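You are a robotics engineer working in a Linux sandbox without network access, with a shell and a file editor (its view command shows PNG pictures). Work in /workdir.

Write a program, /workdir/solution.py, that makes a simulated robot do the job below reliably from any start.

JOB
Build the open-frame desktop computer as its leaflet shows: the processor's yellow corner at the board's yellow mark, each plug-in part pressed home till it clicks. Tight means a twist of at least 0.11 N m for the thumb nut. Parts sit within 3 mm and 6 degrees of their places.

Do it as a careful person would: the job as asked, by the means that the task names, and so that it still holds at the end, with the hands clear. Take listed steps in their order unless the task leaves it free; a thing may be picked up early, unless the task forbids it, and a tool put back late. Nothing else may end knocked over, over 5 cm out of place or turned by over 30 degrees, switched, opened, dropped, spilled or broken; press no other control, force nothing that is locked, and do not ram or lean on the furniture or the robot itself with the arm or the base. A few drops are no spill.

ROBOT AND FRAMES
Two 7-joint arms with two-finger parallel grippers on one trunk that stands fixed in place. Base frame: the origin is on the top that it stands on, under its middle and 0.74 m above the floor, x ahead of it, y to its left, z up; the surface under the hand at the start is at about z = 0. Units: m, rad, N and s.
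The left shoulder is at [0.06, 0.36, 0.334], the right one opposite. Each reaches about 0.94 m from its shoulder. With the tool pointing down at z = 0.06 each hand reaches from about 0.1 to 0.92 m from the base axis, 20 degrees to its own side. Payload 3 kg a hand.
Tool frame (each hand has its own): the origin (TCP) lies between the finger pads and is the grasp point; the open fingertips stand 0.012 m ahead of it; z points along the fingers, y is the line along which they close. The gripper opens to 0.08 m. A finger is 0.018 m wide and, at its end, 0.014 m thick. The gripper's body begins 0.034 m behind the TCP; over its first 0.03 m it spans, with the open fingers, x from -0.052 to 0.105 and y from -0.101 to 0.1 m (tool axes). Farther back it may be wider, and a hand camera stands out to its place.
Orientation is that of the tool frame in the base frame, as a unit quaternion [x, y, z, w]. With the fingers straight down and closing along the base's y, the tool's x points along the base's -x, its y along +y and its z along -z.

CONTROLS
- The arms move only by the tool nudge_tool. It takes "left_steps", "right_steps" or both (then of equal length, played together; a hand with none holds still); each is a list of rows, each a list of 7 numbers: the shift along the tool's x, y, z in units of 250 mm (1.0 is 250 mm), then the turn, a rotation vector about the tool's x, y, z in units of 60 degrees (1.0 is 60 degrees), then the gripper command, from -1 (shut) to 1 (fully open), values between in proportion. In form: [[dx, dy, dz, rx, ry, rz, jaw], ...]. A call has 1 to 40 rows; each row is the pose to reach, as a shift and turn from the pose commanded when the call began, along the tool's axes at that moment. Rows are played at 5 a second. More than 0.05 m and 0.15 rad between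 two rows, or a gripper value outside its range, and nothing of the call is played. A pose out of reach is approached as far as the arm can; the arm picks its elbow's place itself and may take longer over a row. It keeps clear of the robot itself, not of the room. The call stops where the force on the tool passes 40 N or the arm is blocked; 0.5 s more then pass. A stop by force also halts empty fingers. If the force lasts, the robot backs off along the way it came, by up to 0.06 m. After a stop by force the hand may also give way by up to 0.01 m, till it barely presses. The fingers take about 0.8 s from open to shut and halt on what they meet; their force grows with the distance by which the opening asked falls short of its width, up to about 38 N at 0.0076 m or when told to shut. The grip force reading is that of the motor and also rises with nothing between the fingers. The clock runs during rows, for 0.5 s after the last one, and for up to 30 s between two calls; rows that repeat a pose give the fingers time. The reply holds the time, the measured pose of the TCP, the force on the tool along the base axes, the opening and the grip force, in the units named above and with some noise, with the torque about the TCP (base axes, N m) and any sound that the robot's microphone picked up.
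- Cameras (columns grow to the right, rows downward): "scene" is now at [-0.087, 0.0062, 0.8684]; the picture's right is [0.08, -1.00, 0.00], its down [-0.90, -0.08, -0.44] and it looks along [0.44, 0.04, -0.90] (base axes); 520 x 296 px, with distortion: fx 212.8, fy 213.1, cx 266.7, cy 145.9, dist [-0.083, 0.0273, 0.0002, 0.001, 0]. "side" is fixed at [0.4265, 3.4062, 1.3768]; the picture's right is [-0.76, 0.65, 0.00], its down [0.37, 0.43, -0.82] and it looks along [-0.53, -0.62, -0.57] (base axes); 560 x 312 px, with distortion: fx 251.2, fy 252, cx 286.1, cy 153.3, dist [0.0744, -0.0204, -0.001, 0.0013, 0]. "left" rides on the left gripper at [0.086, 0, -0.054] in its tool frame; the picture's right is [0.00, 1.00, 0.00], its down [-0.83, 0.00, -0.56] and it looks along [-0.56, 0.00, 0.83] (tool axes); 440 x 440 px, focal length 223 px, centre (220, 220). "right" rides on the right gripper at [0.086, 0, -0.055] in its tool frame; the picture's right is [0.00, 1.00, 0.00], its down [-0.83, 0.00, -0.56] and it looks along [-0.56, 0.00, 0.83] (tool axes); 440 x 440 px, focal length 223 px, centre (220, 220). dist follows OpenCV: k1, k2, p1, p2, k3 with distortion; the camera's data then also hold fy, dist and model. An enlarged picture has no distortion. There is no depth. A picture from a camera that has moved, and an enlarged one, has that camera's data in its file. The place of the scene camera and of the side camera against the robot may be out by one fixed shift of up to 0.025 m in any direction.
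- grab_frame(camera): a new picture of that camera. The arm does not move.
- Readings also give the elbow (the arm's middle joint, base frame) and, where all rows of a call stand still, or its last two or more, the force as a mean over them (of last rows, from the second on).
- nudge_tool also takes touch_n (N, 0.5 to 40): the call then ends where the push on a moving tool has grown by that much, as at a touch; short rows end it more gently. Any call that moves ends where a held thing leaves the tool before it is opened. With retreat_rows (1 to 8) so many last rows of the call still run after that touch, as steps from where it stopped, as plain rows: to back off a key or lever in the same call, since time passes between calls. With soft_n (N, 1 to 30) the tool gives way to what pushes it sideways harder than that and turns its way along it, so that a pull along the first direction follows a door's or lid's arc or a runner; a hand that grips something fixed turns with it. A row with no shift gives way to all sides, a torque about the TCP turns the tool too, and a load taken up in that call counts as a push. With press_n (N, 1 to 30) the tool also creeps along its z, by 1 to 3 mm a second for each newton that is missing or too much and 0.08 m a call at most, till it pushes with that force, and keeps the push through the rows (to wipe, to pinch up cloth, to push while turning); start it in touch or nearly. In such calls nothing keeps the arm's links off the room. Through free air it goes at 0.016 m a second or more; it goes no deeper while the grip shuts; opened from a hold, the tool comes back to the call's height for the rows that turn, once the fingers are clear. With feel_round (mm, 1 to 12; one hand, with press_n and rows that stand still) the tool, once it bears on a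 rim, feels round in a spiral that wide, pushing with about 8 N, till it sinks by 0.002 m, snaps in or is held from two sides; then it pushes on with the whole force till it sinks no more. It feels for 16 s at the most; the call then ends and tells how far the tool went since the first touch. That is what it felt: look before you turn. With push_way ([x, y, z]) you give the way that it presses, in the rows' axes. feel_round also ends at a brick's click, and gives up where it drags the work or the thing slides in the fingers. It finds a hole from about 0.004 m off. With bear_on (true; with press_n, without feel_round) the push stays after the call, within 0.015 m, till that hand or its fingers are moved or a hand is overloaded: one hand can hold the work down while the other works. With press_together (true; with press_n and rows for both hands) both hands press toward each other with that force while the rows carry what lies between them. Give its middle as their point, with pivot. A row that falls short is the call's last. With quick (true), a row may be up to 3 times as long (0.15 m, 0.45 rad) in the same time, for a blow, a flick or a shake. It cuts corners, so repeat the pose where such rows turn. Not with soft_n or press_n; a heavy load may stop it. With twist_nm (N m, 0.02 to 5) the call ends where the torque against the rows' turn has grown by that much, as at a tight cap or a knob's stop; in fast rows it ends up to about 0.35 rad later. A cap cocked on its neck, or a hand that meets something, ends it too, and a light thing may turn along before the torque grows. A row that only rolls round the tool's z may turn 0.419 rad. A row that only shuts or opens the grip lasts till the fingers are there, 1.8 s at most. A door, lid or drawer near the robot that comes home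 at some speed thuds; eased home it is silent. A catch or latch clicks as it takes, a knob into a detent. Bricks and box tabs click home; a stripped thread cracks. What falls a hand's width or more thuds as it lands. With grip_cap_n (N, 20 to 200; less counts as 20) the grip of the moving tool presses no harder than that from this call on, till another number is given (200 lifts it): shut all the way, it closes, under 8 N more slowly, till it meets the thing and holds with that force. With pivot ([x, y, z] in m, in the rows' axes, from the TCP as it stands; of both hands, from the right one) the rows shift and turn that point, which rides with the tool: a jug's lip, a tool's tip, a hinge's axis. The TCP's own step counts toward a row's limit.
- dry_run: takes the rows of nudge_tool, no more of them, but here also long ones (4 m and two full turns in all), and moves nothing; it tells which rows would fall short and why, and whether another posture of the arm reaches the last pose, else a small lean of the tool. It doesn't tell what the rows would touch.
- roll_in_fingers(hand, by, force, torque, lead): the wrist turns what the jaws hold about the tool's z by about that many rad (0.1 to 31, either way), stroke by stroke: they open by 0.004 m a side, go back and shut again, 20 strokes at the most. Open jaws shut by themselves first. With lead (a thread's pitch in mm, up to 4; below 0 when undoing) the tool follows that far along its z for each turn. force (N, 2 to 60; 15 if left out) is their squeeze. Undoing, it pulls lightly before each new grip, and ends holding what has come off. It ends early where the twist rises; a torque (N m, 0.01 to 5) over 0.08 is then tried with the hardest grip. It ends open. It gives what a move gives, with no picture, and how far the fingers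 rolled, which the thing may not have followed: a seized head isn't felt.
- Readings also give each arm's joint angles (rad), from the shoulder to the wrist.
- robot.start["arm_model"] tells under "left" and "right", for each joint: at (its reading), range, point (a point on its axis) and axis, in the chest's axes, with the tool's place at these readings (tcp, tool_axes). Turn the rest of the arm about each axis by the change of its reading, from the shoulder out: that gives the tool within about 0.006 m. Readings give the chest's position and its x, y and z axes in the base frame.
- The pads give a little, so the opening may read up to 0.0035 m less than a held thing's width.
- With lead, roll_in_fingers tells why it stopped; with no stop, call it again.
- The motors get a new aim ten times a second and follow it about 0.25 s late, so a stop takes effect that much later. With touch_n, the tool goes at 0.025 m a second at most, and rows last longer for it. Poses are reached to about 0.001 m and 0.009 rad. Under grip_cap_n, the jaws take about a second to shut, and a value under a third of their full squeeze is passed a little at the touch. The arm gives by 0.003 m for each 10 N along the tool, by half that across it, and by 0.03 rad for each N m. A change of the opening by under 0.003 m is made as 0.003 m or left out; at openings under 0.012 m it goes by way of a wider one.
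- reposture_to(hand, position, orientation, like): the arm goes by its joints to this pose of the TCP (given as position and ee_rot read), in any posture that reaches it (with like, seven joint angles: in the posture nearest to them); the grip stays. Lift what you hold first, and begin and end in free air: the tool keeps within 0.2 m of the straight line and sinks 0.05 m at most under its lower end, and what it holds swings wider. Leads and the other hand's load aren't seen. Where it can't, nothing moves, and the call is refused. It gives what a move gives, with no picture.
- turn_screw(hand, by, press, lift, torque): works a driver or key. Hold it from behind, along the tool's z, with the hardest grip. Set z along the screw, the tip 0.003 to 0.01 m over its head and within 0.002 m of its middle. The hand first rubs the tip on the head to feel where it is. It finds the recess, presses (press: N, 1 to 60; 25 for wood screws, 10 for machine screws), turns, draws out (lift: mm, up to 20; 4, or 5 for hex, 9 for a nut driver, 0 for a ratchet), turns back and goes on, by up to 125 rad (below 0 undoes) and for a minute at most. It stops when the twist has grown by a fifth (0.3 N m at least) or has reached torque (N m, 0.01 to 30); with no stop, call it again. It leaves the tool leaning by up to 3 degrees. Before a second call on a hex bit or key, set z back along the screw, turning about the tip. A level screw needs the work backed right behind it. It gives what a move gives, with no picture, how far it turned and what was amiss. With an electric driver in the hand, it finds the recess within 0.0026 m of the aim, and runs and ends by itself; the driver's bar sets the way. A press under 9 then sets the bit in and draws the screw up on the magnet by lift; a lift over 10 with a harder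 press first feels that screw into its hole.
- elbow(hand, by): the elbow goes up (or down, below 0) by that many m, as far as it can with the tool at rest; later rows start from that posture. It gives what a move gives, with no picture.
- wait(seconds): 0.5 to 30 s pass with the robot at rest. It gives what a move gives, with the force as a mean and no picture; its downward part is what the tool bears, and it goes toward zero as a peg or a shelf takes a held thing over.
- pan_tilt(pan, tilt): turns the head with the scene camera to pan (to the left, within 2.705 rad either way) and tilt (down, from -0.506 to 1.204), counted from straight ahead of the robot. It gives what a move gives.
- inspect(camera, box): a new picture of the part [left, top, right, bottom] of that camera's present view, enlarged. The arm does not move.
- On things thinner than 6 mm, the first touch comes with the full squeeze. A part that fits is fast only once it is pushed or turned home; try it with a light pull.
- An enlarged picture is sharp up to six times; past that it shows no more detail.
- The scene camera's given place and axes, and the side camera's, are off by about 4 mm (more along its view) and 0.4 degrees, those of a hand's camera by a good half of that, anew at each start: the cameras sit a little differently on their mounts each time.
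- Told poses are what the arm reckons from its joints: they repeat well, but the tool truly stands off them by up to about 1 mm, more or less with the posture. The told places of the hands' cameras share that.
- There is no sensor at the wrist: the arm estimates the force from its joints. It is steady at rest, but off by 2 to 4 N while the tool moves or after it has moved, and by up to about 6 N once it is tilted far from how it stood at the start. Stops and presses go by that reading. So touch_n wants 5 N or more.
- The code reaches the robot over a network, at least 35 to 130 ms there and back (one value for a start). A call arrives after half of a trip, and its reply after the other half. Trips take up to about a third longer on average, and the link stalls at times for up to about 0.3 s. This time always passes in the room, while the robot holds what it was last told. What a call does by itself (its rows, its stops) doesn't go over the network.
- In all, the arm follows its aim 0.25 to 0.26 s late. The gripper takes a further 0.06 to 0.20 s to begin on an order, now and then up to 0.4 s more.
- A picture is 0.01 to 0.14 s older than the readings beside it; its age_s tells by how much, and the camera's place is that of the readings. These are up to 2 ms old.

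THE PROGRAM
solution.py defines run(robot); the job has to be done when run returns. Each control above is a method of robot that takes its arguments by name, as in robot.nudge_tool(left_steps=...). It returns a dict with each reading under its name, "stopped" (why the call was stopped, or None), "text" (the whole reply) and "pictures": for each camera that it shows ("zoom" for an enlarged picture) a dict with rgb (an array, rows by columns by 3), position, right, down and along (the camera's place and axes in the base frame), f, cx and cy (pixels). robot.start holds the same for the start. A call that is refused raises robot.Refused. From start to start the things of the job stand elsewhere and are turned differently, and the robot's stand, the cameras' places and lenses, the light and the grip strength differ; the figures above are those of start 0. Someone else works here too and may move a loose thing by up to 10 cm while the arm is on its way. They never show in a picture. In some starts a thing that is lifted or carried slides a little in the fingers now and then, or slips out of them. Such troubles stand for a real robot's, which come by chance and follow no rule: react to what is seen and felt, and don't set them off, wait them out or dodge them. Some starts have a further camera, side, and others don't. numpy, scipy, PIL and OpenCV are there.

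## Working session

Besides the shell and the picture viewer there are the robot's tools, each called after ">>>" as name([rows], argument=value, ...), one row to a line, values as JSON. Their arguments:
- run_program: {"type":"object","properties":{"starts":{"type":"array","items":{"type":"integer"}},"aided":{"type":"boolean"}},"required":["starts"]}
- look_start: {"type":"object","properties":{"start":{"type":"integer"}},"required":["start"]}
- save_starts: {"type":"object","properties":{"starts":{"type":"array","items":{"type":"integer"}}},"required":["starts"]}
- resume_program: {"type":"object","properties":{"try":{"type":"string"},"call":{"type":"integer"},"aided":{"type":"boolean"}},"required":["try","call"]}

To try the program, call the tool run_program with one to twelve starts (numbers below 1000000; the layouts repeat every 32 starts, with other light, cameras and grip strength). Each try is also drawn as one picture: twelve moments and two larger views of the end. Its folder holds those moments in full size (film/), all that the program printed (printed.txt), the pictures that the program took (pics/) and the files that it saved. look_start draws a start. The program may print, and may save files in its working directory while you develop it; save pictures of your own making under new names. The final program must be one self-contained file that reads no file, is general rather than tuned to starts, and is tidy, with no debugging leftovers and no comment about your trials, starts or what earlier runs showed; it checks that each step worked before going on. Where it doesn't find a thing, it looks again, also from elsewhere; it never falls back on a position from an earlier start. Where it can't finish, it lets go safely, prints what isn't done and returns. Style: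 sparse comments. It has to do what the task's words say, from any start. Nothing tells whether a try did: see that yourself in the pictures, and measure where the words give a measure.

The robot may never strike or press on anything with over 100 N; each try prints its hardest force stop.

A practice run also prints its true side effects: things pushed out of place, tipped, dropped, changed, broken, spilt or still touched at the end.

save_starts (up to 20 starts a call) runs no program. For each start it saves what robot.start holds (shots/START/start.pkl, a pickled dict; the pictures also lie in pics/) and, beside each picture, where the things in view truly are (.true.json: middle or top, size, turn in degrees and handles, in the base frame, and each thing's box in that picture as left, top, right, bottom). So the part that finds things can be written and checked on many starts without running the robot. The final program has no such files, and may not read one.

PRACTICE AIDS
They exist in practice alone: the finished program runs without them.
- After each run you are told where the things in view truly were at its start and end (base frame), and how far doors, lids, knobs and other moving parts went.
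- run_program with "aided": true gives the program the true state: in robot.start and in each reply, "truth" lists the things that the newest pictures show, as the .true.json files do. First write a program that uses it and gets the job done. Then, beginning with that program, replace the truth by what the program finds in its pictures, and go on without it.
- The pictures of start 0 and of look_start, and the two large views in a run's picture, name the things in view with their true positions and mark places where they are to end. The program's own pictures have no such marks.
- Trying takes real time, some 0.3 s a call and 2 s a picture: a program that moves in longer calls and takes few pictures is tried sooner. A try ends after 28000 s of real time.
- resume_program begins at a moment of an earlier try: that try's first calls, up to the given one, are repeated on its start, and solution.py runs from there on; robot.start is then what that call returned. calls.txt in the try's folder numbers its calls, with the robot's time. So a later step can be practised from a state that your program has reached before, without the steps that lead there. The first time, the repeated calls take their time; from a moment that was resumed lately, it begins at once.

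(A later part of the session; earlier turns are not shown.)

View /workdir/v/c.png

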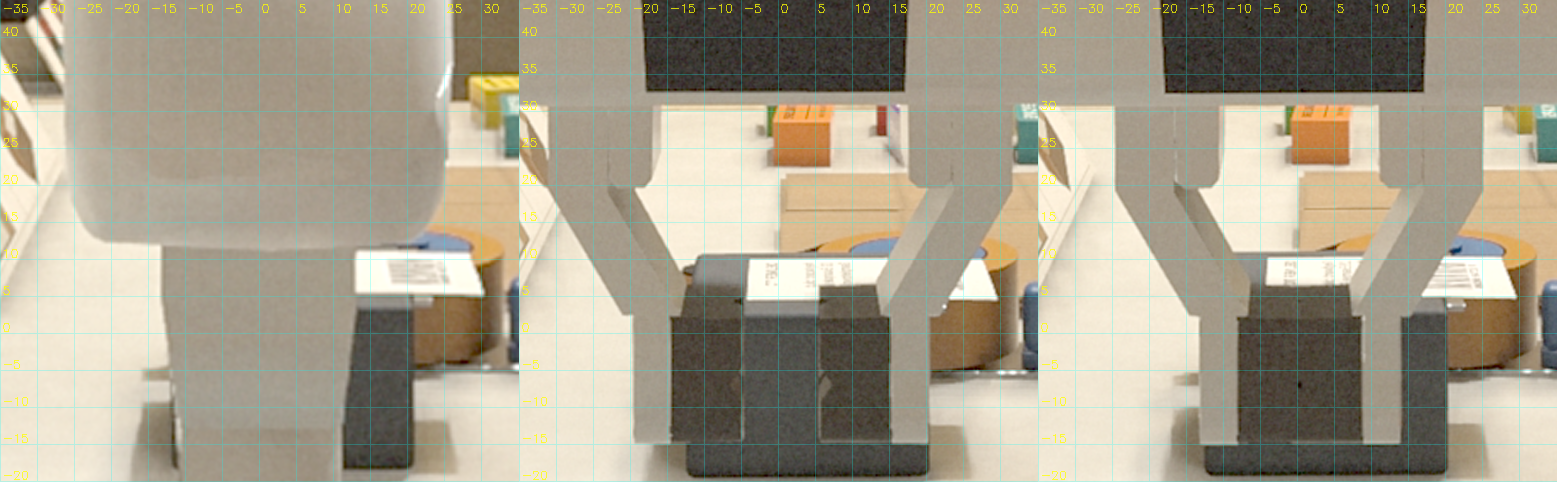

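```bash
cd /workdir; ls; ls dev runs; cat dev/p0_base.py dev/p1_fit.py
```

```text
dev
mont.py
pics
runs
shots
solution.py
start0
t1.py
t10.py
t11.py
t12.py
t13.py
t14.py
t2.py
t3.py
t4.py
t5.py
t6.py
t7.py
t8.py
t9.py
tr.py
v
dev:
arm1.py
dbg.py
e1.py
e2.py
kin0.py
lib0.py
off.py
p0_base.py
p1_fit.py
p2_find.py
p2_parts.py
p3_arm.py

runs:
002_start0
003_start0
004_start0
005_start0
006_start0
007_start0
008_start0
008_start1
008_start2
008_start3
008_start4
008_start5
008_start6
008_start7
009_start10
009_start11
009_start12
009_start13
009_start14
009_start15
009_start8
009_start9
"""Builds the open-frame desktop computer. Lengths are in mm, angles in degrees unless named otherwise."""
import itertools

import cv2
import numpy as np
from scipy.ndimage import median_filter, percentile_filter
from scipy.optimize import least_squares
from scipy.spatial import ConvexHull
from scipy.spatial.transform import Rotation

norm = np.linalg.norm


class Trouble(Exception):
    pass


# ---------------------------------------------------------------- poses

def pose(x=0.0, y=0.0, z=0.0, rx=0.0, ry=0.0, rz=0.0):
    T = np.eye(4)
    T[:3, :3] = Rotation.from_euler('xyz', [rx, ry, rz], degrees=True).as_matrix()
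    T[:3, 3] = x, y, z
    return T


def twist(v):
    T = np.eye(4)
    T[:3, :3] = Rotation.from_rotvec(v[3:], degrees=True).as_matrix()
    T[:3, 3] = v[:3]
    return T


def untwist(T):
    return np.r_[T[:3, 3], Rotation.from_matrix(T[:3, :3]).as_rotvec(degrees=True)]


def inv(T):
    S = np.eye(4)
    S[:3, :3] = T[:3, :3].T
    S[:3, 3] = -T[:3, :3].T @ T[:3, 3]
    return S


def apply(T, P):
    return np.asarray(P, float) @ T[:3, :3].T + T[:3, 3]


def shifted(T, x=0.0, y=0.0, z=0.0):
    return pose(x, y, z) @ T


def yaw_of(T):
    return np.degrees(np.arctan2(T[1, 0], T[0, 0]))


def tilt_of(T):
    return np.degrees(np.arccos(np.clip(T[2, 2], -1, 1)))


def wrap(angle, period=360.0):
    return (angle + period / 2) % period - period / 2


def unit(v):
    return v / np.maximum(norm(v, axis=-1, keepdims=True), 1e-9)


def gap(A, B):
    d = untwist(inv(A) @ B)
    return norm(d[:3]), norm(d[3:])


# ---------------------------------------------------------------- shapes and their fit to pictures

def features(rgb):
    c = np.log(np.asarray(rgb, np.float32) + 12)
    r, g, b = c[..., 0], c[..., 1], c[..., 2]
    return np.stack([0.3 * r + 0.5 * g + 0.2 * b, r - g, 0.5 * (r + g) - b], -1)


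# Tones as `features` gives them: brightness, red against green, yellow against blue.
PAINT = dict(
    any=None, table=(4.78, 0.02, 0.06), frame=(3.97, 0, -0.05), stripe=(4.75, 0.58, 0.68), pcb=(4.25, -0.38, 0.08),
    gold=(4.7, 0.22, 0.7), cream=(5.15, 0.03, 0.13), black=(4.0, 0, 0.02), steel=(5.0, 0.03, 0.08),
    red=(4.15, 1.3, 0.8), teal=(4.2, -1.15, -0.48), orange=(4.9, 0.62, 0.87), purple=(4.4, 0.7, -0.5),
    yellow=(5.1, 0.25, 1.15), rack=(4.75, 0.32, 0.61), white=(5.38, 0.03, 0.09), blue=(4.1, -0.35, -0.6),
    green=(4.6, -0.8, 0.25), fins=(4.8, 0.03, 0.08), mouth=None, finger=None)
PAINTS = list(PAINT)
TONES = np.array([c or (0, 0, 0) for c in PAINT.values()])
KNOWN = np.array([c is not None for c in PAINT.values()])
TELLING = KNOWN & np.array([p != 'steel' for p in PAINTS])
PALE = np.array([p in ('cream', 'white') for p in PAINTS])


class Solid:
    """A convex body. Edges blunter than `crease` degrees count only where they are its outline."""

    def __init__(self, points, paint, crease=40.0, weight=1.0):
        self.points = np.asarray(points, float)
        self.paint, self.crease, self.weight = paint, crease, weight
        hull = ConvexHull(self.points)
        planes = hull.equations
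        self.planes = planes[np.unique(planes.round(5), axis=0, return_index=True)[1]]
        self.edges = []
        for i, (corners, others) in enumerate(zip(hull.simplices, hull.neighbors)):
            for k, j in enumerate(others):
                if j > i and planes[i, :3] @ planes[j, :3] < 0.99999:
                    self.edges.append((*self.points[np.delete(corners, k)], planes[i, :3], planes[j, :3]))

    def moved(self, T):
        return Solid(apply(T, self.points), self.paint, self.crease, self.weight)


def box(x0, x1, y0, y1, z0, z1, paint, bevel=0.0, **more):
    corners = np.array(list(itertools.product((x0, x1), (y0, y1), (z0, z1))), float)
    if not bevel:
        return Solid(corners, paint, **more)
    inward = np.sign(corners.mean(0) - corners) * bevel
    return Solid(np.vstack([corners + inward * m for m in 1 - np.eye(3)]), paint, crease=80.0, **more)


def prism(outline, z0, z1, paint, **more):
    return Solid([(x, y, z) for x, y in outline for z in (z0, z1)], paint, **more)


def circle(x, y, r, n=24):
    a = np.arange(n) * 2 * np.pi / n
    return np.c_[x + r * np.cos(a), y + r * np.sin(a)]


def lathe(x, y, profile, paint, n=24, **more):
    return Solid([(*p, z) for r, z in profile for p in circle(x, y, r, n)], paint, **more)


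def disc(x, y, r, z, paint, n=24, **more):
    return prism(circle(x, y, r, n), z - 0.02, z, paint, **more)


def rounded(x0, x1, y0, y1, r):
    return np.vstack([circle(x, y, r, 16) for x in (x0 + r, x1 - r) for y in (y0 + r, y1 - r)])


class Shape:
    def __init__(self, solids, step=2.0):
        self.solids = list(solids)
        self.planes = np.vstack([s.planes for s in self.solids])
        self.first = np.cumsum([0] + [len(s.planes) for s in self.solids])
        self.paint = np.array([PAINTS.index(s.paint) for s in self.solids])
        self.middles = np.array([s.points.mean(0) for s in self.solids])
        self.radii = np.array([norm(s.points - m, axis=1).max() for s, m in zip(self.solids, self.middles)])
        self.points = np.vstack([s.points for s in self.solids])
        self.middle = (self.points.min(0) + self.points.max(0)) / 2
        rows = []
        for i, s in enumerate(self.solids):
            for a, b, n1, n2 in s.edges:
                length = norm(b - a)
                if length > 0.25 and s.weight:
                    n = max(1, round(length / step))
                    sharp = n1 @ n2 < np.cos(np.radians(s.crease))
                    share = s.weight * min(1.0, 1.5 * length / n / step)
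                    rows += [np.r_[a + (b - a) * (k + 0.5) / n, (b - a) / length, n1, n2, sharp, share, i]
                             for k in range(n)]
        self.samples = np.array(rows).reshape(-1, 15)

    def cast(self, eye, rays):
        """Distance, paint and face normal of the first hit of each unit ray."""
        far = np.full(len(rays), np.inf)
        paint, normal = np.zeros(len(rays), int), np.zeros((len(rays), 3))
        to = self.middles - eye
        near = (to * to).sum(1) - (rays @ to.T) ** 2 < self.radii ** 2
        for i in np.flatnonzero(near.any(0)):
            ids = np.flatnonzero(near[:, i])
            planes = self.planes[self.first[i]:self.first[i + 1]]
            slope = rays[ids] @ planes[:, :3].T
            t = -(planes[:, :3] @ eye + planes[:, 3]) / np.where(np.abs(slope) < 1e-9, 1e-9, slope)
            entry = np.where(slope < -1e-9, t, -np.inf)
            face, enter = entry.argmax(1), entry.max(1)
            hit = (enter < np.where(slope >= -1e-9, t, np.inf).min(1)) & (enter > 0) & (enter < far[ids])
            far[ids[hit]], paint[ids[hit]], normal[ids[hit]] = enter[hit], self.paint[i], planes[face[hit], :3]
        return far, paint, normal


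class View:
    """A picture with its camera's pose T, and the (shape, pose) pairs known to stand in it."""

    def __init__(self, picture, T, others=(), tool=None):
        self.rgb = np.ascontiguousarray(picture['rgb'], np.uint8)
        self.f, self.c = picture['f'], np.array([picture['cx'], picture['cy']]) - 0.5
        self.T, self.others, self.tool = T, list(others), tool
        self.size = np.array(self.rgb.shape[1::-1])
        self.blurred = {}

    def tones(self, blur):
        if blur not in self.blurred:
            self.blurred[blur] = features(cv2.GaussianBlur(self.rgb.astype(np.float32), (0, 0), blur))
        return self.blurred[blur]

    def project(self, P):
        Q = apply(inv(self.T), P)
        return Q[..., :2] / np.maximum(Q[..., 2:], 1.0) * self.f + self.c

    def rays(self, uv):
        xy = (np.asarray(uv, float) - self.c) / self.f
        return unit(np.concatenate([xy, np.ones_like(xy[..., :1])], -1) @ self.T[:3, :3].T)

    def on_level(self, uv, z):
        rays = self.rays(uv)
        return self.T[:3, 3] + rays * ((z - self.T[2, 3]) / np.minimum(rays[..., 2:], -1e-3))

    def inside(self, uv, margin=2.0):
        return ((uv >= margin) & (uv <= self.size - 1 - margin)).all(-1)

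    def sample(self, uv, blur=0.8):
        flat = uv.reshape(-1, 2).astype(np.float32)
        grid = np.vstack([flat, np.zeros((256 - len(flat) % 256, 2), np.float32)]).reshape(-1, 256, 2)
        out = cv2.remap(self.tones(blur), grid, None, cv2.INTER_LINEAR, borderMode=cv2.BORDER_REPLICATE)
        return out.reshape(-1, 3)[:len(flat)].reshape(*uv.shape[:-1], 3)

    def cast(self, uv, things):
        rays = self.rays(uv)
        far, paint = np.full(len(rays), np.inf), np.zeros(len(rays), int)
        normal, which = np.zeros((len(rays), 3)), np.full(len(rays), -1)
        for i, (shape, T) in enumerate(things):
            d, p, n = shape.cast(apply(inv(T), self.T[:3, 3]), rays @ T[:3, :3])
            hit = d < far
            far[hit], paint[hit], normal[hit], which[hit] = d[hit], p[hit], n[hit] @ T[:3, :3].T, i
        return far, paint, normal, which


class Outline:
    """The edges that a shape at pose T shows in a view, with the change of tone expected across each."""

    def __init__(self, shape, T, view, ground='any', most=900):
        s = shape.samples
        sight = apply(inv(T), view.T[:3, 3]) - s[:, :3]
        a, b = (s[:, 6:9] * sight).sum(1) > 0, (s[:, 9:12] * sight).sum(1) > 0
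        keep = ((a != b) | (a & b & (s[:, 12] > 0))) & view.inside(view.project(apply(T, s[:, :3])), 4)
        s = s[keep]
        if len(s) > most:
            s = s[np.random.default_rng(0).choice(len(s), most, replace=False)]
        P = apply(T, s[:, :3])
        uv = view.project(P)
        along = view.project(apply(T, s[:, :3] + s[:, 3:6])) - uv
        across = unit(along) @ np.array([[0.0, 1.0], [-1.0, 0.0]])
        far = norm(P - view.T[:3, 3], axis=1)
        aside = np.maximum(0.8, 0.15 * view.f / far)[:, None] * across
        things = [(shape, T)] + view.others
        (d1, p1, n1, w1), (d2, p2, n2, w2) = (view.cast(uv + k * aside, things) for k in (-1, 1))
        slack = 1.0 + 4 * far / view.f
        own = ((w1 == 0) & (d1 < far + 3 * slack)) | ((w2 == 0) & (d2 < far + 3 * slack))
        seen = own & (view.cast(uv, things)[0] > far - 0.6) & (np.minimum(d1, d2) > far - 3 * slack)
        p1, p2 = (np.where(w < 0, PAINTS.index(ground), p) for p, w in ((p1, w1), (p2, w2)))
        flush = (p1 == p2) & ((n1 * n2).sum(1) > 0.9)
        keep = seen & ~flush & (norm(along, axis=1) > 0.3 * view.f / far)
        change = (TONES[p2] - TONES[p1]) * (KNOWN[p1] & KNOWN[p2])[:, None]
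        change[:, 0] *= (PALE[p1] | PALE[p2]) & (np.abs(change[:, 0]) > 0.7)
        self.view, self.points, self.uv, self.across = view, s[keep, :3], uv[keep], across[keep]
        self.change = (unit(change) * (norm(change, axis=1) > 0.3)[:, None])[keep]
        self.weight = (s[:, 13] * np.where(p1 == p2, 0.35, 1.0))[keep]
        self.scale = (view.f / far)[keep]
        self.samples = s[keep]

    def strength(self, step):
        """How well changes of tone `step` (samples, places, 3) pass for these edges."""
        size = norm(step, axis=-1)
        agree = (step * self.change[:, None]).sum(-1) / (size + 1e-6)
        signed = self.change.any(1)[:, None]
        return size * np.where(signed, np.clip(0.45 + agree, 0, 1), 1.0)

    def profile(self, reach, stride):
        k = np.arange(-reach - 1, reach + 2) * stride
        tones = self.view.sample(self.uv[:, None] + k[:, None] * self.across[:, None], round(0.7 * stride, 1))
        return self.strength(tones[:, 2:] - tones[:, :-2])

    def slopes(self, T, axes):
        """Pixels that each edge moves across itself per mm or degree of a twist in the frame `axes`."""
        P = apply(inv(axes) @ T, self.points)
        return np.stack([((self.view.project(apply(axes @ twist(0.05 * e), P)) - self.uv) * self.across).sum(1)
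                         for e in np.eye(6)], 1) / 0.05


def soft(strength):
    return strength ** 2 / (strength ** 2 + 0.12 ** 2)


def peaks(outline, reach, stride):
    r = outline.profile(reach + 1, stride)
    left, mid, right = r[:, :-2], r[:, 1:-1], r[:, 2:]
    k = np.arange(-reach, reach + 1)
    value = np.where((mid >= left) & (mid > right), mid / (mid + 0.25) * np.exp(-(k / reach) ** 2), 0)
    i, j = np.arange(len(r)), value.argmax(1)
    a, b, c = left[i, j], mid[i, j], right[i, j]
    return (k[j] + 0.5 * (c - a) / np.maximum(2 * b - a - c, 1e-6)) * stride, soft(b) * (value[i, j] > 0)


class Fit:
    def __init__(self, T, score, count, outlines=()):
        self.T, self.score, self.count, self.outlines = T, score, count, outlines


def refine(shape, T, views, free, ground='any', frame=None, reach=(1.5, 0.8, 0.5, 0.4)):
    """Least-squares fit of the edges. `free`: how far the pose may be off along the six axes of `frame`."""
    free = np.maximum(np.array(free, float), 1e-4)
    local = pose(*shape.middle) if frame is None else inv(T) @ frame
    total, score, count, outlines = np.zeros(6), 0.0, 0.0, []
    for span in reach:
        outlines = [o for o in (Outline(shape, T, v, ground) for v in views) if len(o.uv) > 3]
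        if not outlines:
            return Fit(T, 0.0, 0.0)
        axes, rows = T @ local, []
        for o in outlines:
            pixels = max(2.0, span * np.median(o.scale))
            stride = max(1.0, round(pixels / 6))
            o.offset, o.found = peaks(o, int(np.ceil(pixels / stride)), stride)
            rows.append(np.c_[o.slopes(T, axes), o.offset, o.found, o.weight, np.full(len(o.uv), pixels)])
        rows = np.vstack(rows)
        J, (offset, found, weight, pixels) = rows[:, :6], rows[:, 6:].T
        step = np.zeros(6)
        for width in (1.0, 0.6, 0.4, 0.3, 0.3):
            w = weight * found / (1 + ((offset - J @ step) / (width * pixels)) ** 2) ** 2 / (0.5 * pixels) ** 2
            step = np.linalg.solve(J.T * w @ J + np.diag(free ** -2.0), J.T * w @ offset - total / free ** 2)
        T, total = axes @ twist(step) @ inv(local), total + step
        good = found * np.exp(-((offset - J @ step) / (0.6 * pixels)) ** 2)
        score, count = (weight * good).sum() / weight.sum(), weight.sum()
    return Fit(T, score, count, outlines)


def scan(shape, T, views, shifts, ground='any', grain=1.0, most=300):
    """Scores the shape at pose T moved by each of `shifts`; `grain` is their spacing."""
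    total, count = np.zeros(len(shifts)), 8.0
    for view in views:
        o = Outline(shape, T, view, ground, most)
        if len(o.uv) < 4:
            continue
        stride = max(1.0, round(0.6 * grain * np.median(o.scale)))
        uv = view.project(apply(T, o.points)[:, None] + shifts)
        a, b = (view.sample(uv + k * stride * o.across[:, None], round(0.7 * stride, 1)) for k in (-1, 1))
        total += o.weight @ (soft(0.6 * o.strength(b - a)) * view.inside(uv))
        count += o.weight.sum()
    return total / count


def grid(spans, grain):
    return np.array(list(itertools.product(*(np.arange(-round(s / grain), round(s / grain) + 1) * grain
                                             for s in spans))))


def search(shape, guesses, views, shifts, free, ground='any', grain=1.0, frame=None, tries=3):
    """Tries each guess at each shift and refines the best few."""
    ranked = []
    for T in guesses:
        scores = scan(shape, T, views, shifts, ground, grain)
        ranked.append((scores.max(), shifted(T, *shifts[scores.argmax()])))
    ranked.sort(key=lambda pair: -pair[0])
    reach = tuple(r for r in (4.0, 2.5) if r < 1.6 * grain) + (1.5, 0.8, 0.5, 0.4)
    fits = [refine(shape, T, views, free, ground, frame, reach) for _, T in ranked[:tries]]
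    return max(fits, key=lambda fit: fit.score * fit.count / (fit.count + 8))
```

```bash
cd /workdir; cat dev/p2_parts.py dev/p2_find.py
```

```text
# ---------------------------------------------------------------- the parts
# Each has its origin under its middle, with x to the right, y to the rear and z up as the leaflet draws it.

SIGNS = list(itertools.product((-1, 1), (-1, 1)))
UPRIGHT, UPSIDE_DOWN = [pose()], [pose(rx=180)]
ON_X, ON_Y = [pose(ry=90), pose(ry=-90)], [pose(rx=90), pose(rx=-90)]
STUDS = [(76 * x, 76 * y) for x, y in SIGNS]


class Part:
    """`body`: the box to grip; `turns`: its symmetry about z (0 if round); `rests`: how it may lie."""

    def __init__(self, name, solids, body=None, turns=1, rests=UPRIGHT, fallen=(), step=1.5):
        self.name, self.shape, self.turns = name, Shape(solids, step), turns
        self.body = None if body is None else np.reshape(body, (3, 2)).astype(float)
        self.rests, self.fallen = list(rests), list(fallen)
        self.radius = norm(self.shape.points - self.shape.middle, axis=1).max()


def block(x, y, a, b, z0, z1, paint, **more):
    return box(x - a, x + a, y - b, y + b, z0, z1, paint, **more)


def socket(x, y, a, b, top, wall, paint, foot=0.0):
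    return [block(x, y, a, b, foot, top, paint), block(x, y, a - wall, b - wall, top, top + 0.02, 'mouth')]


def corner_mark(x, y, z):
    return prism([(x, y), (x + 12, y), (x, y + 12)], z, z + 0.05, 'yellow')


def board_solids():
    solids = [block(0, 0, 85, 85, -3, 0, 'pcb'), box(-85, -60.3, -51.2, 56, -0.5, 30, 'steel', bevel=0.6),
              block(-14, -47, 43, 10.7, 0, 3, 'black'), block(-10, 12, 23.75, 23.75, 0, 3, 'black'),
              block(-10, 12, 17.1, 17.1, 0, 3.05, 'gold'), corner_mark(-41.35, -19.33, 0)]
    solids += [disc(x, y, 5.5, 0.03, 'gold') for x, y in STUDS]
    for row in [(-36, 73, 13.4, 3.7, 7, 1.6, 'black'), (4, 73, 9.15, 5.4, 12, 1.8, 'steel'),
                (35, 4, 3.5, 66, 7.4, 1.55, 'black'), (56, 4, 3.5, 66, 7.4, 1.55, 'black'),
                (77, 4, 6.5, 27, 12, 1.85, 'cream'), (76, -46, 5.35, 7.9, 9, 1.6, 'black'),
                (-11, -71, 45, 3.9, 11.5, 2.1, 'cream')]:
        solids += socket(*row)
    for a, b in SIGNS:
        solids += [block(-10 + 22.85 * a, 12 + 18.05 * b, 1.45, 6.25, 3, 5.9, 'steel'),
                   block(-10 + 18.05 * a, 12 + 22.85 * b, 6.25, 1.45, 3, 5.9, 'steel'),
                   block(-14 + 38.2 * a, -47 + 12.15 * b, 6.1, 0.85, 0, 7.3, 'black')]
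    for a in (-1, 1):
        solids += [block(-14 + 43.05 * a, -47, 1.25, 13, 0, 7.3, 'black'),
                   lathe(-10, 12 + 36.5 * a, [(1.8, 0), (1.8, 17), (0.8, 19)], 'gold', 12)]
    for y in range(-12, 44, 11):
        solids += [block(-52.4, y, 3.25, 3.25, 0, 6, 'frame'), lathe(-45, y, [(2.5, 0), (2.5, 5.7)], 'steel', 12)]
    return solids


def holder_solids():
    solids = [prism(rounded(-115, 115, -117.5, 117.5, 6), 0, 8, 'rack')]
    for x, y, a, b, top in [(-88, 35, 6.5, 68.5, 15), (-50, 35, 6.5, 68.5, 15), (-5, 60, 8.8, 29.3, 18),
                            (85, 73, 15.4, 6, 14), (85, 25, 11.4, 7.5, 18), (0, -97.3, 59.5, 3.4, 19.5)]:
        solids.append(block(x, y, a, b, 8, top, 'rack'))
    return solids + socket(35, -12, 8, 10.4, 15.5, 5.2, 'rack', 8) + socket(-20, -85, 47.5, 6.7, 17, 5.4, 'rack', 8)


LEAFLET = Part('leaflet', [block(0, 148.5, 210, 148.5, -2, 0, 'white').moved(pose(rx=63))], step=6)
MAT = Part('mat', [box(-620, 630, -900, 0, -2, 0, 'table')], step=6)
FOOTING = Part('robot', [lathe(0, 0, [(54, 0), (54, 20), (44, 70)], 'frame'), box(-80, 68, -30, 30, 60, 135, 'black')] + [
    solid.moved(pose(60, y)) for y in (-360, 360) for solid in (
        prism([(14, -96), (14, 96), (-140, -74), (-140, 74)], 0, 16, 'white'),
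        Solid([(*p, z) for x, r, z in ((0, 74, 0), (0, 74, 30), (0, 57, 140), (-90, 66, 0), (-90, 60, 95))
               for p in circle(x, 0, r)], 'white'),
        lathe(0, 0, [(58, 140), (58, 333)], 'white'))], step=5)
FRAME = Part('frame', [prism(rounded(-107.5, 107.5, -107.5, 107.5, 11), 0, 10, 'frame'),
                       box(-101, 101, -106.3, -98.2, 10, 10.2, 'stripe')]
             + [lathe(x, y, [(2.05, 10), (2.05, 35.5), (1.2, 38)], 'steel', 16) for x, y in STUDS], step=2)
HOLDER = Part('card holder', holder_solids(), step=2.5)
PAD = Part('processor block', [block(0, 0, 16, 26, 0, 14, 'white', bevel=0.6)], turns=2)
BOARD = Part('main board', board_solids(), (-85, -60.3, -51.2, 56, 7, 30))
SPACER = Part('spacer', [lathe(0, 0, [(5.6, 0), (6, 0.4), (6, 13.6), (5.6, 14)], 'gold', 32, crease=50),
                         disc(0, 0, 3.1, 14.03, 'mouth', 20), disc(0, 0, 3.1, -0.01, 'mouth', 20)],
              (-6, 6, -6, 6, 0, 14), 0, fallen=ON_X[:1], step=0.7)
NUT = Part('thumb nut', [lathe(0, 0, [(7.95, 0), (7.95, 9.6)], 'red', 32),
                         disc(0, 0, 2.6, 9.63, 'mouth', 20), disc(0, 0, 2.6, -0.01, 'mouth', 20)],
           (-8, 8, -8, 8, 0, 9.6), 0, fallen=ON_X[:1], step=0.7)
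DRIVE = Part('drive', [block(0, 0, 39.7, 9.95, 0, 2, 'black'), block(0, 0, 39.7, 9.95, 2, 9.5, 'teal')]
             + [block(0, 4.5 * k, 39.7, 0.92, 9.5, 12.5, 'teal') for k in range(-2, 3)],
             (-39.7, 39.7, -10, 10, 0, 12.5), 2, fallen=ON_Y[:1] + UPSIDE_DOWN)
PROCESSOR = Part('processor', [block(0, 0, 20, 20, 0, 1.4, 'pcb'), block(0, 0, 16.5, 16.5, 1.4, 4.5, 'steel', bevel=0.35),
                               corner_mark(-15, -15, 4.5)],
                 (-16.5, 16.5, -16.5, 16.5, 1.4, 4.5), fallen=UPSIDE_DOWN, step=1)
STICK = Part('boot stick', [block(0, 0, 6, 2.25, 0, 11, 'steel'), block(0, 0, 8.9, 3.95, 10.5, 42.3, 'yellow', bevel=1.2)],
             (-9, 9, -4, 4, 11, 42), 2, (), ON_Y[:1], step=1)
WIRELESS = Part('wireless card', [block(0, 0, 10.4, 0.8, 0, 32, 'pcb'), box(-9, 9, -3.2, -0.8, 8, 29, 'steel')],
                (-10.4, 10.4, -3.2, 0.8, 8, 32), 1, (), ON_Y, step=1)
SINK = Part('heat sink', [block(3.04 * k, 0, 0.7, 28, 8, 34, 'fins', weight=1.0 if abs(k) == 9 else 0.12) for k in range(-9, 10)]
            + [block(0, 0, 28, 28, 4.7, 8, 'fins'), block(0, 0, 18, 18, 0, 4.7, 'steel', weight=0),
               block(0, 0, 7.55, 42.4, 4.7, 7.5, 'steel')]
            + [disc(0, y, 2.8, 7.53, 'mouth', 16) for y in (-36.5, 36.5)]
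            + [lathe(23.5 * a, 23.5 * b, [(1.5, 34), (1.5, 39), (1, 40)], 'steel', 12) for a, b in SIGNS],
            (-28, 28, -28, 28, 8, 34), 2, fallen=ON_X[:1] + UPSIDE_DOWN)
FAN = Part('fan', [block(0, 0, 28, 28, 0, 14, 'orange'), disc(0, 0, 25.8, 14.03, 'black', 48)]
           + [disc(23.5 * a, 23.5 * b, 1.85, 14.03, 'mouth', 12) for a, b in SIGNS],
           (-28, 28, -28, 28, 0, 14), 4, fallen=ON_X[:1])
MEMORY = Part('memory module', [block(0, 0, 0.7, 63, 0, 7, 'pcb'), block(0, 0, 3, 66.2, 6.5, 33.7, 'red', bevel=0.4),
                                box(-3.4, 3.4, 29.8, 62.3, 27, 34, 'white')],
              (-3, 3, -66, 66, 7, 33.7), 1, (), ON_X)
POWER = Part('power module', [block(0, 0, 3.4, 24, 0, 11, 'black'), block(0, 0, 4.5, 24.8, 10.5, 40, 'purple', bevel=0.6)],
             (-4.5, 4.5, -25, 25, 11, 40), 2, (), ON_X[:1])
BUTTON = Part('power button', [block(0, 0, 2.45, 5, 0, 8, 'black'), block(0, 0, 7.9, 7.9, 7.9, 24, 'white', bevel=0.8),
                               lathe(0, 0, [(5.4, 24), (5.4, 25.5)], 'green')],
              (-8, 8, -8, 8, 8, 24), 2, ON_X[:1] + ON_Y[:1], UPRIGHT + UPSIDE_DOWN, step=0.8)
CARD = Part('graphics card', [box(-58, 92, -0.8, 1.8, 9, 66, 'black'), block(0, 0, 42, 0.8, 4.2, 9, 'black'),
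                              box(-42, -31.1, -0.8, 0.8, 0, 4.2, 'gold'), box(-28.9, 42, -0.8, 0.8, 0, 4.2, 'gold'),
                              box(-54, 90, -17, -0.8, 11, 65.5, 'blue', bevel=0.8), box(-59.3, -58, -17, 1.8, 9, 70, 'steel')],
            (-54, 90, -17, 1.8, 9, 66), 1, ON_Y[:1], ON_Y[1:] + UPRIGHT + UPSIDE_DOWN)

IN_HOLDER = [(MEMORY, pose(-88, 35, 9)), (MEMORY, pose(-50, 35, 9)), (POWER, pose(-5, 60, 9)),
             (STICK, pose(85, 25, 9)), (WIRELESS, pose(85, 73, 9))]
STOCKED = Part('card holder', HOLDER.shape.solids + [s.moved(T) for part, T in IN_HOLDER for s in part.shape.solids], step=2.5)


# ---------------------------------------------------------------- finding parts in a picture

TABLE, GOLD, FINS = (PAINTS.index(p) for p in ('table', 'gold', 'fins'))


def paint_distance(tones, paint):
    """Squared distance from a paint, which may look paler or stronger, and darker or brighter, than it is."""
    hue, grey = TONES[paint, 1:] - TONES[TABLE, 1:], tones[..., 1:3] - TONES[TABLE, 1:]
    strong = norm(hue)
    share = np.clip(grey @ hue / (strong ** 2 + 1e-6), 0.5, 1.3)
    off = norm(grey - share[..., None] * hue, axis=-1) / (0.1 + 0.12 * strong)
    glare = (tones[..., 0] > 5.25) & (paint == GOLD)
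    return np.minimum(np.where(glare, 1.0, 9.0),
                      off ** 2 + ((tones[..., 0] - TONES[paint, 0]) / (0.3 + 0.45 * min(strong, 1.0))) ** 2)


def likeness(tones, paint, under):
    """From -1 to 1: is this tone rather the paint, or what would be seen there without it?"""
    if paint == FINS:
        return np.clip(np.minimum(2 * np.log(tones[..., 3] / 1.7), 3 - 0.5 * paint_distance(tones, paint)), -1, 1)
    other = np.zeros(tones.shape[:-1])
    for p in np.unique(under):
        other = np.where(under == p, paint_distance(tones, p), other)
    return np.clip((np.minimum(other, 6.0) - paint_distance(tones, paint)) / 4, -1, 1)


class Sight:
    """A view with the light taken out, judged by the things known to be in it."""

    def __init__(self, view):
        self.view = view
        u, v = np.meshgrid(*(np.arange(2, n, 5.0) for n in view.size))
        uv = np.stack([u, v], -1)
        _, paint, _, which = view.cast(uv.reshape(-1, 2), view.others)
        self.under = np.where(which < 0, TABLE, paint).reshape(u.shape)
        light = view.sample(uv, 1.5) - TONES[self.under]
        self.light = np.stack([median_filter(light[..., k], 27, mode='mirror') for k in range(3)], -1)
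        rough = cv2.GaussianBlur(np.abs(view.tones(0.6)[..., 0] - view.tones(2.0)[..., 0]), (0, 0), 2.0)[2::5, 2::5]
        self.rough = (rough + 1e-3) / (percentile_filter(rough, 20, 27, mode='mirror') + 2e-3)

    def at(self, uv):
        j, i = np.moveaxis(np.clip(np.round((uv - 2) / 5).astype(int), 0, np.array(self.under.shape[::-1]) - 1), -1, 0)
        return np.concatenate([self.view.sample(uv) - self.light[i, j], self.rough[i, j, None]], -1), self.under[i, j]

    def painted(self, shape, T):
        """How well the faces of the shape at pose T show their paints, and what share of it is in sight."""
        corners = self.view.project(apply(T, shape.points))
        uv = np.random.default_rng(0).uniform(corners.min(0), corners.max(0), (900, 2))
        whole = (self.view.cast(uv, [(shape, T)])[3] == 0).sum()
        uv = uv[self.view.inside(uv)]
        _, paint, normal, which = self.view.cast(uv, [(shape, T)] + self.view.others)
        tones, under = self.at(uv)
        weight = (which == 0) * (0.3 + np.maximum(normal[:, 2], 0))
        total, count = 0.0, 1e-6
        for p in np.unique(paint[(which == 0) & TELLING[paint]]):
            w = weight * (paint == p)
            total += w @ likeness(tones, p, under) / np.sqrt(w.sum())
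            count += np.sqrt(w.sum())
        return total / count, (which == 0).sum() / (whole + 1)


class TopView:
    """A picture redrawn as a map of the bench, on which outlines are looked for."""
    LEVEL = 10.0

    def __init__(self, sight, grain, bounds):
        self.sight, self.grain, view = sight, grain, sight.view
        corners = view.on_level(np.array([(0, 0), (0, 1), (1, 0), (1, 1)]) * view.size, self.LEVEL)[:, :2]
        self.origin = np.maximum(corners.min(0), bounds[0])
        counts = np.maximum((np.minimum(corners.max(0), bounds[1]) - self.origin) // grain, 4).astype(int)
        x, y = np.meshgrid(*(np.arange(2 * n) * grain / 2 for n in counts), indexing='ij')
        uv = view.project(np.stack([x + self.origin[0], y + self.origin[1], 0 * x + self.LEVEL], -1))
        self.seen = view.inside(uv)[::2, ::2]
        self.tones, self.under = sight.at(uv[::2, ::2])
        dx, dy = np.gradient(cv2.GaussianBlur(view.sample(uv), (0, 0), 0.7), axis=(0, 1))
        steps = [soft(2 * norm(dx * np.cos(a) + dy * np.sin(a), axis=-1)) for a in np.arange(8, dtype=np.float32) * np.pi / 8]
        self.layers = {k: self.seen * cv2.dilate(steps[k] - 0.6 * steps[k - 4], np.ones((3, 3)))[::2, ::2] for k in range(8)}

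    def layer(self, key):
        if key not in self.layers:
            self.layers[key] = (self.seen * likeness(self.tones, PAINTS.index(key), self.under)).astype(np.float32)
        return self.layers[key]

    def matches(self, part, rest, most):
        """The best few poses of the part as it lies that way up, each with a score."""
        T, points, angles, paints, weights = stencil(part, rest)
        eye = self.sight.view.T[:3, 3]
        flat = points[:, :2] * ((eye[2] - self.LEVEL) / (eye[2] - points[:, 2:])) / self.grain
        pad = int(norm(flat, axis=1).max()) + 2
        layers = {key: np.pad(self.layer(key), pad) for key in [*range(8), *set(paints)]}
        span = 360 / max(1, part.turns) if abs(rest[2, 2]) > 0.9 else 360
        count = 1 if part.turns == 0 and abs(rest[2, 2]) > 0.9 else int(np.clip(pad * 2.6, 24, 90) * span / 360)
        (n, m), scores = self.seen.shape, []
        for yaw in np.arange(count) * span / count:
            keys = np.round((angles + yaw) / 22.5).astype(int) % 8
            total = np.zeros((n, m), np.float32)
            for (i, j), key, w in zip(np.round(flat @ pose(rz=yaw)[:2, :2].T).astype(int) + pad, [*keys, *paints], weights):
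                total += w * layers[key][i:i + n, j:j + m]
            scores.append(total)
        best, turn = np.max(scores, 0), np.argmax(scores, 0)
        tops = np.argwhere((best >= cv2.dilate(best, np.ones((7, 7)))) & self.seen)
        found = []
        for i, j in sorted(tops, key=lambda ij: -best[ij[0], ij[1]])[:most]:
            spot = np.r_[self.origin + self.grain * np.array([i, j]), self.LEVEL]
            spot = eye + (spot - eye) * (eye[2] - np.median(points[:, 2])) / (eye[2] - self.LEVEL)
            found.append((best[i, j], pose(spot[0], spot[1], rz=turn[i, j] * span / count) @ T))
        return found


def level_under(point, things):
    down = np.array([[0.0, 0.0, -1.0]])
    drops = [shape.cast(apply(inv(T), (point[0], point[1], 900)), down @ T[:3, :3])[0][0] for shape, T in things]
    return 900 - min(drops + [900])


def spot(top, part, rests, most, highest=16.0):
    """Places where the part seems to lie, on nothing taller than `highest`, as (score, pose)."""
    sight, view, found = top.sight, top.sight.view, []
    for rest in rests:
        for match, T in top.matches(part, rest, most):
            middle, eye = apply(T, part.shape.middle), view.T[:3, 3]
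            level = level_under(middle, view.others)
            if match < 0.42 or level > highest:
                continue
            T = shifted(T, *((eye - middle) * level / (eye[2] - middle[2])))
            spin = 5 if part.turns or abs(rest[2, 2]) < 0.9 else 0
            fit = refine(part.shape, T, [view], (3, 3, 2, 1, 1, spin), 'table', pose(*apply(T, part.shape.middle)),
                         top.grain * np.array([1.5, 1.0, 0.7, 0.6]))
            paints, share = sight.painted(part.shape, fit.T)
            if share > 0.45:
                found.append((0.5 * match + (0.4 * fit.score + 0.15 * paints) * share, fit.T))
    return sorted(found, key=lambda pair: -pair[0])


def laid(part, rest):
    points = apply(rest, part.shape.points)
    low, high = points.min(0), points.max(0)
    return shifted(rest, -(low[0] + high[0]) / 2, -(low[1] + high[1]) / 2, -low[2])


def stencil(part, rest):
    """Edge points with their directions and face points with their paints, as seen from straight above."""
    T, rng = laid(part, rest), np.random.default_rng(1)
    f = 200 * 2000 / part.radius
    view = View(dict(rgb=np.zeros((440, 440, 3)), f=f, cx=220, cy=220), pose(0.1, 0.1, 2000, rx=180))
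    outline = Outline(part.shape, T, view, 'table', 3000)
    edges = np.searchsorted(np.cumsum(outline.weight), (np.arange(56) + 0.5) / 56 * outline.weight.sum())
    uv = rng.uniform(20, 420, (3000, 2))
    far, paint, _, which = view.cast(uv, [(part.shape, T)])
    faces, shares = [], []
    for p in np.unique(paint[(which == 0) & TELLING[paint]]):
        ids = np.flatnonzero((paint == p) & (which == 0))
        faces += list(ids[:round(0.4 * np.sqrt(len(ids)))])
    points = np.vstack([apply(T, outline.points[edges]), view.T[:3, 3] + view.rays(uv[faces]) * far[faces, None]])
    angles = np.degrees(np.arctan2(-outline.across[edges, 1], outline.across[edges, 0]))
    weights = np.r_[np.full(56, 1 / 56), np.full(len(faces), 0.5 / max(1, len(faces)))].astype(np.float32)
    return T, points, angles, [PAINTS[p] for p in paint[faces]], weights
```

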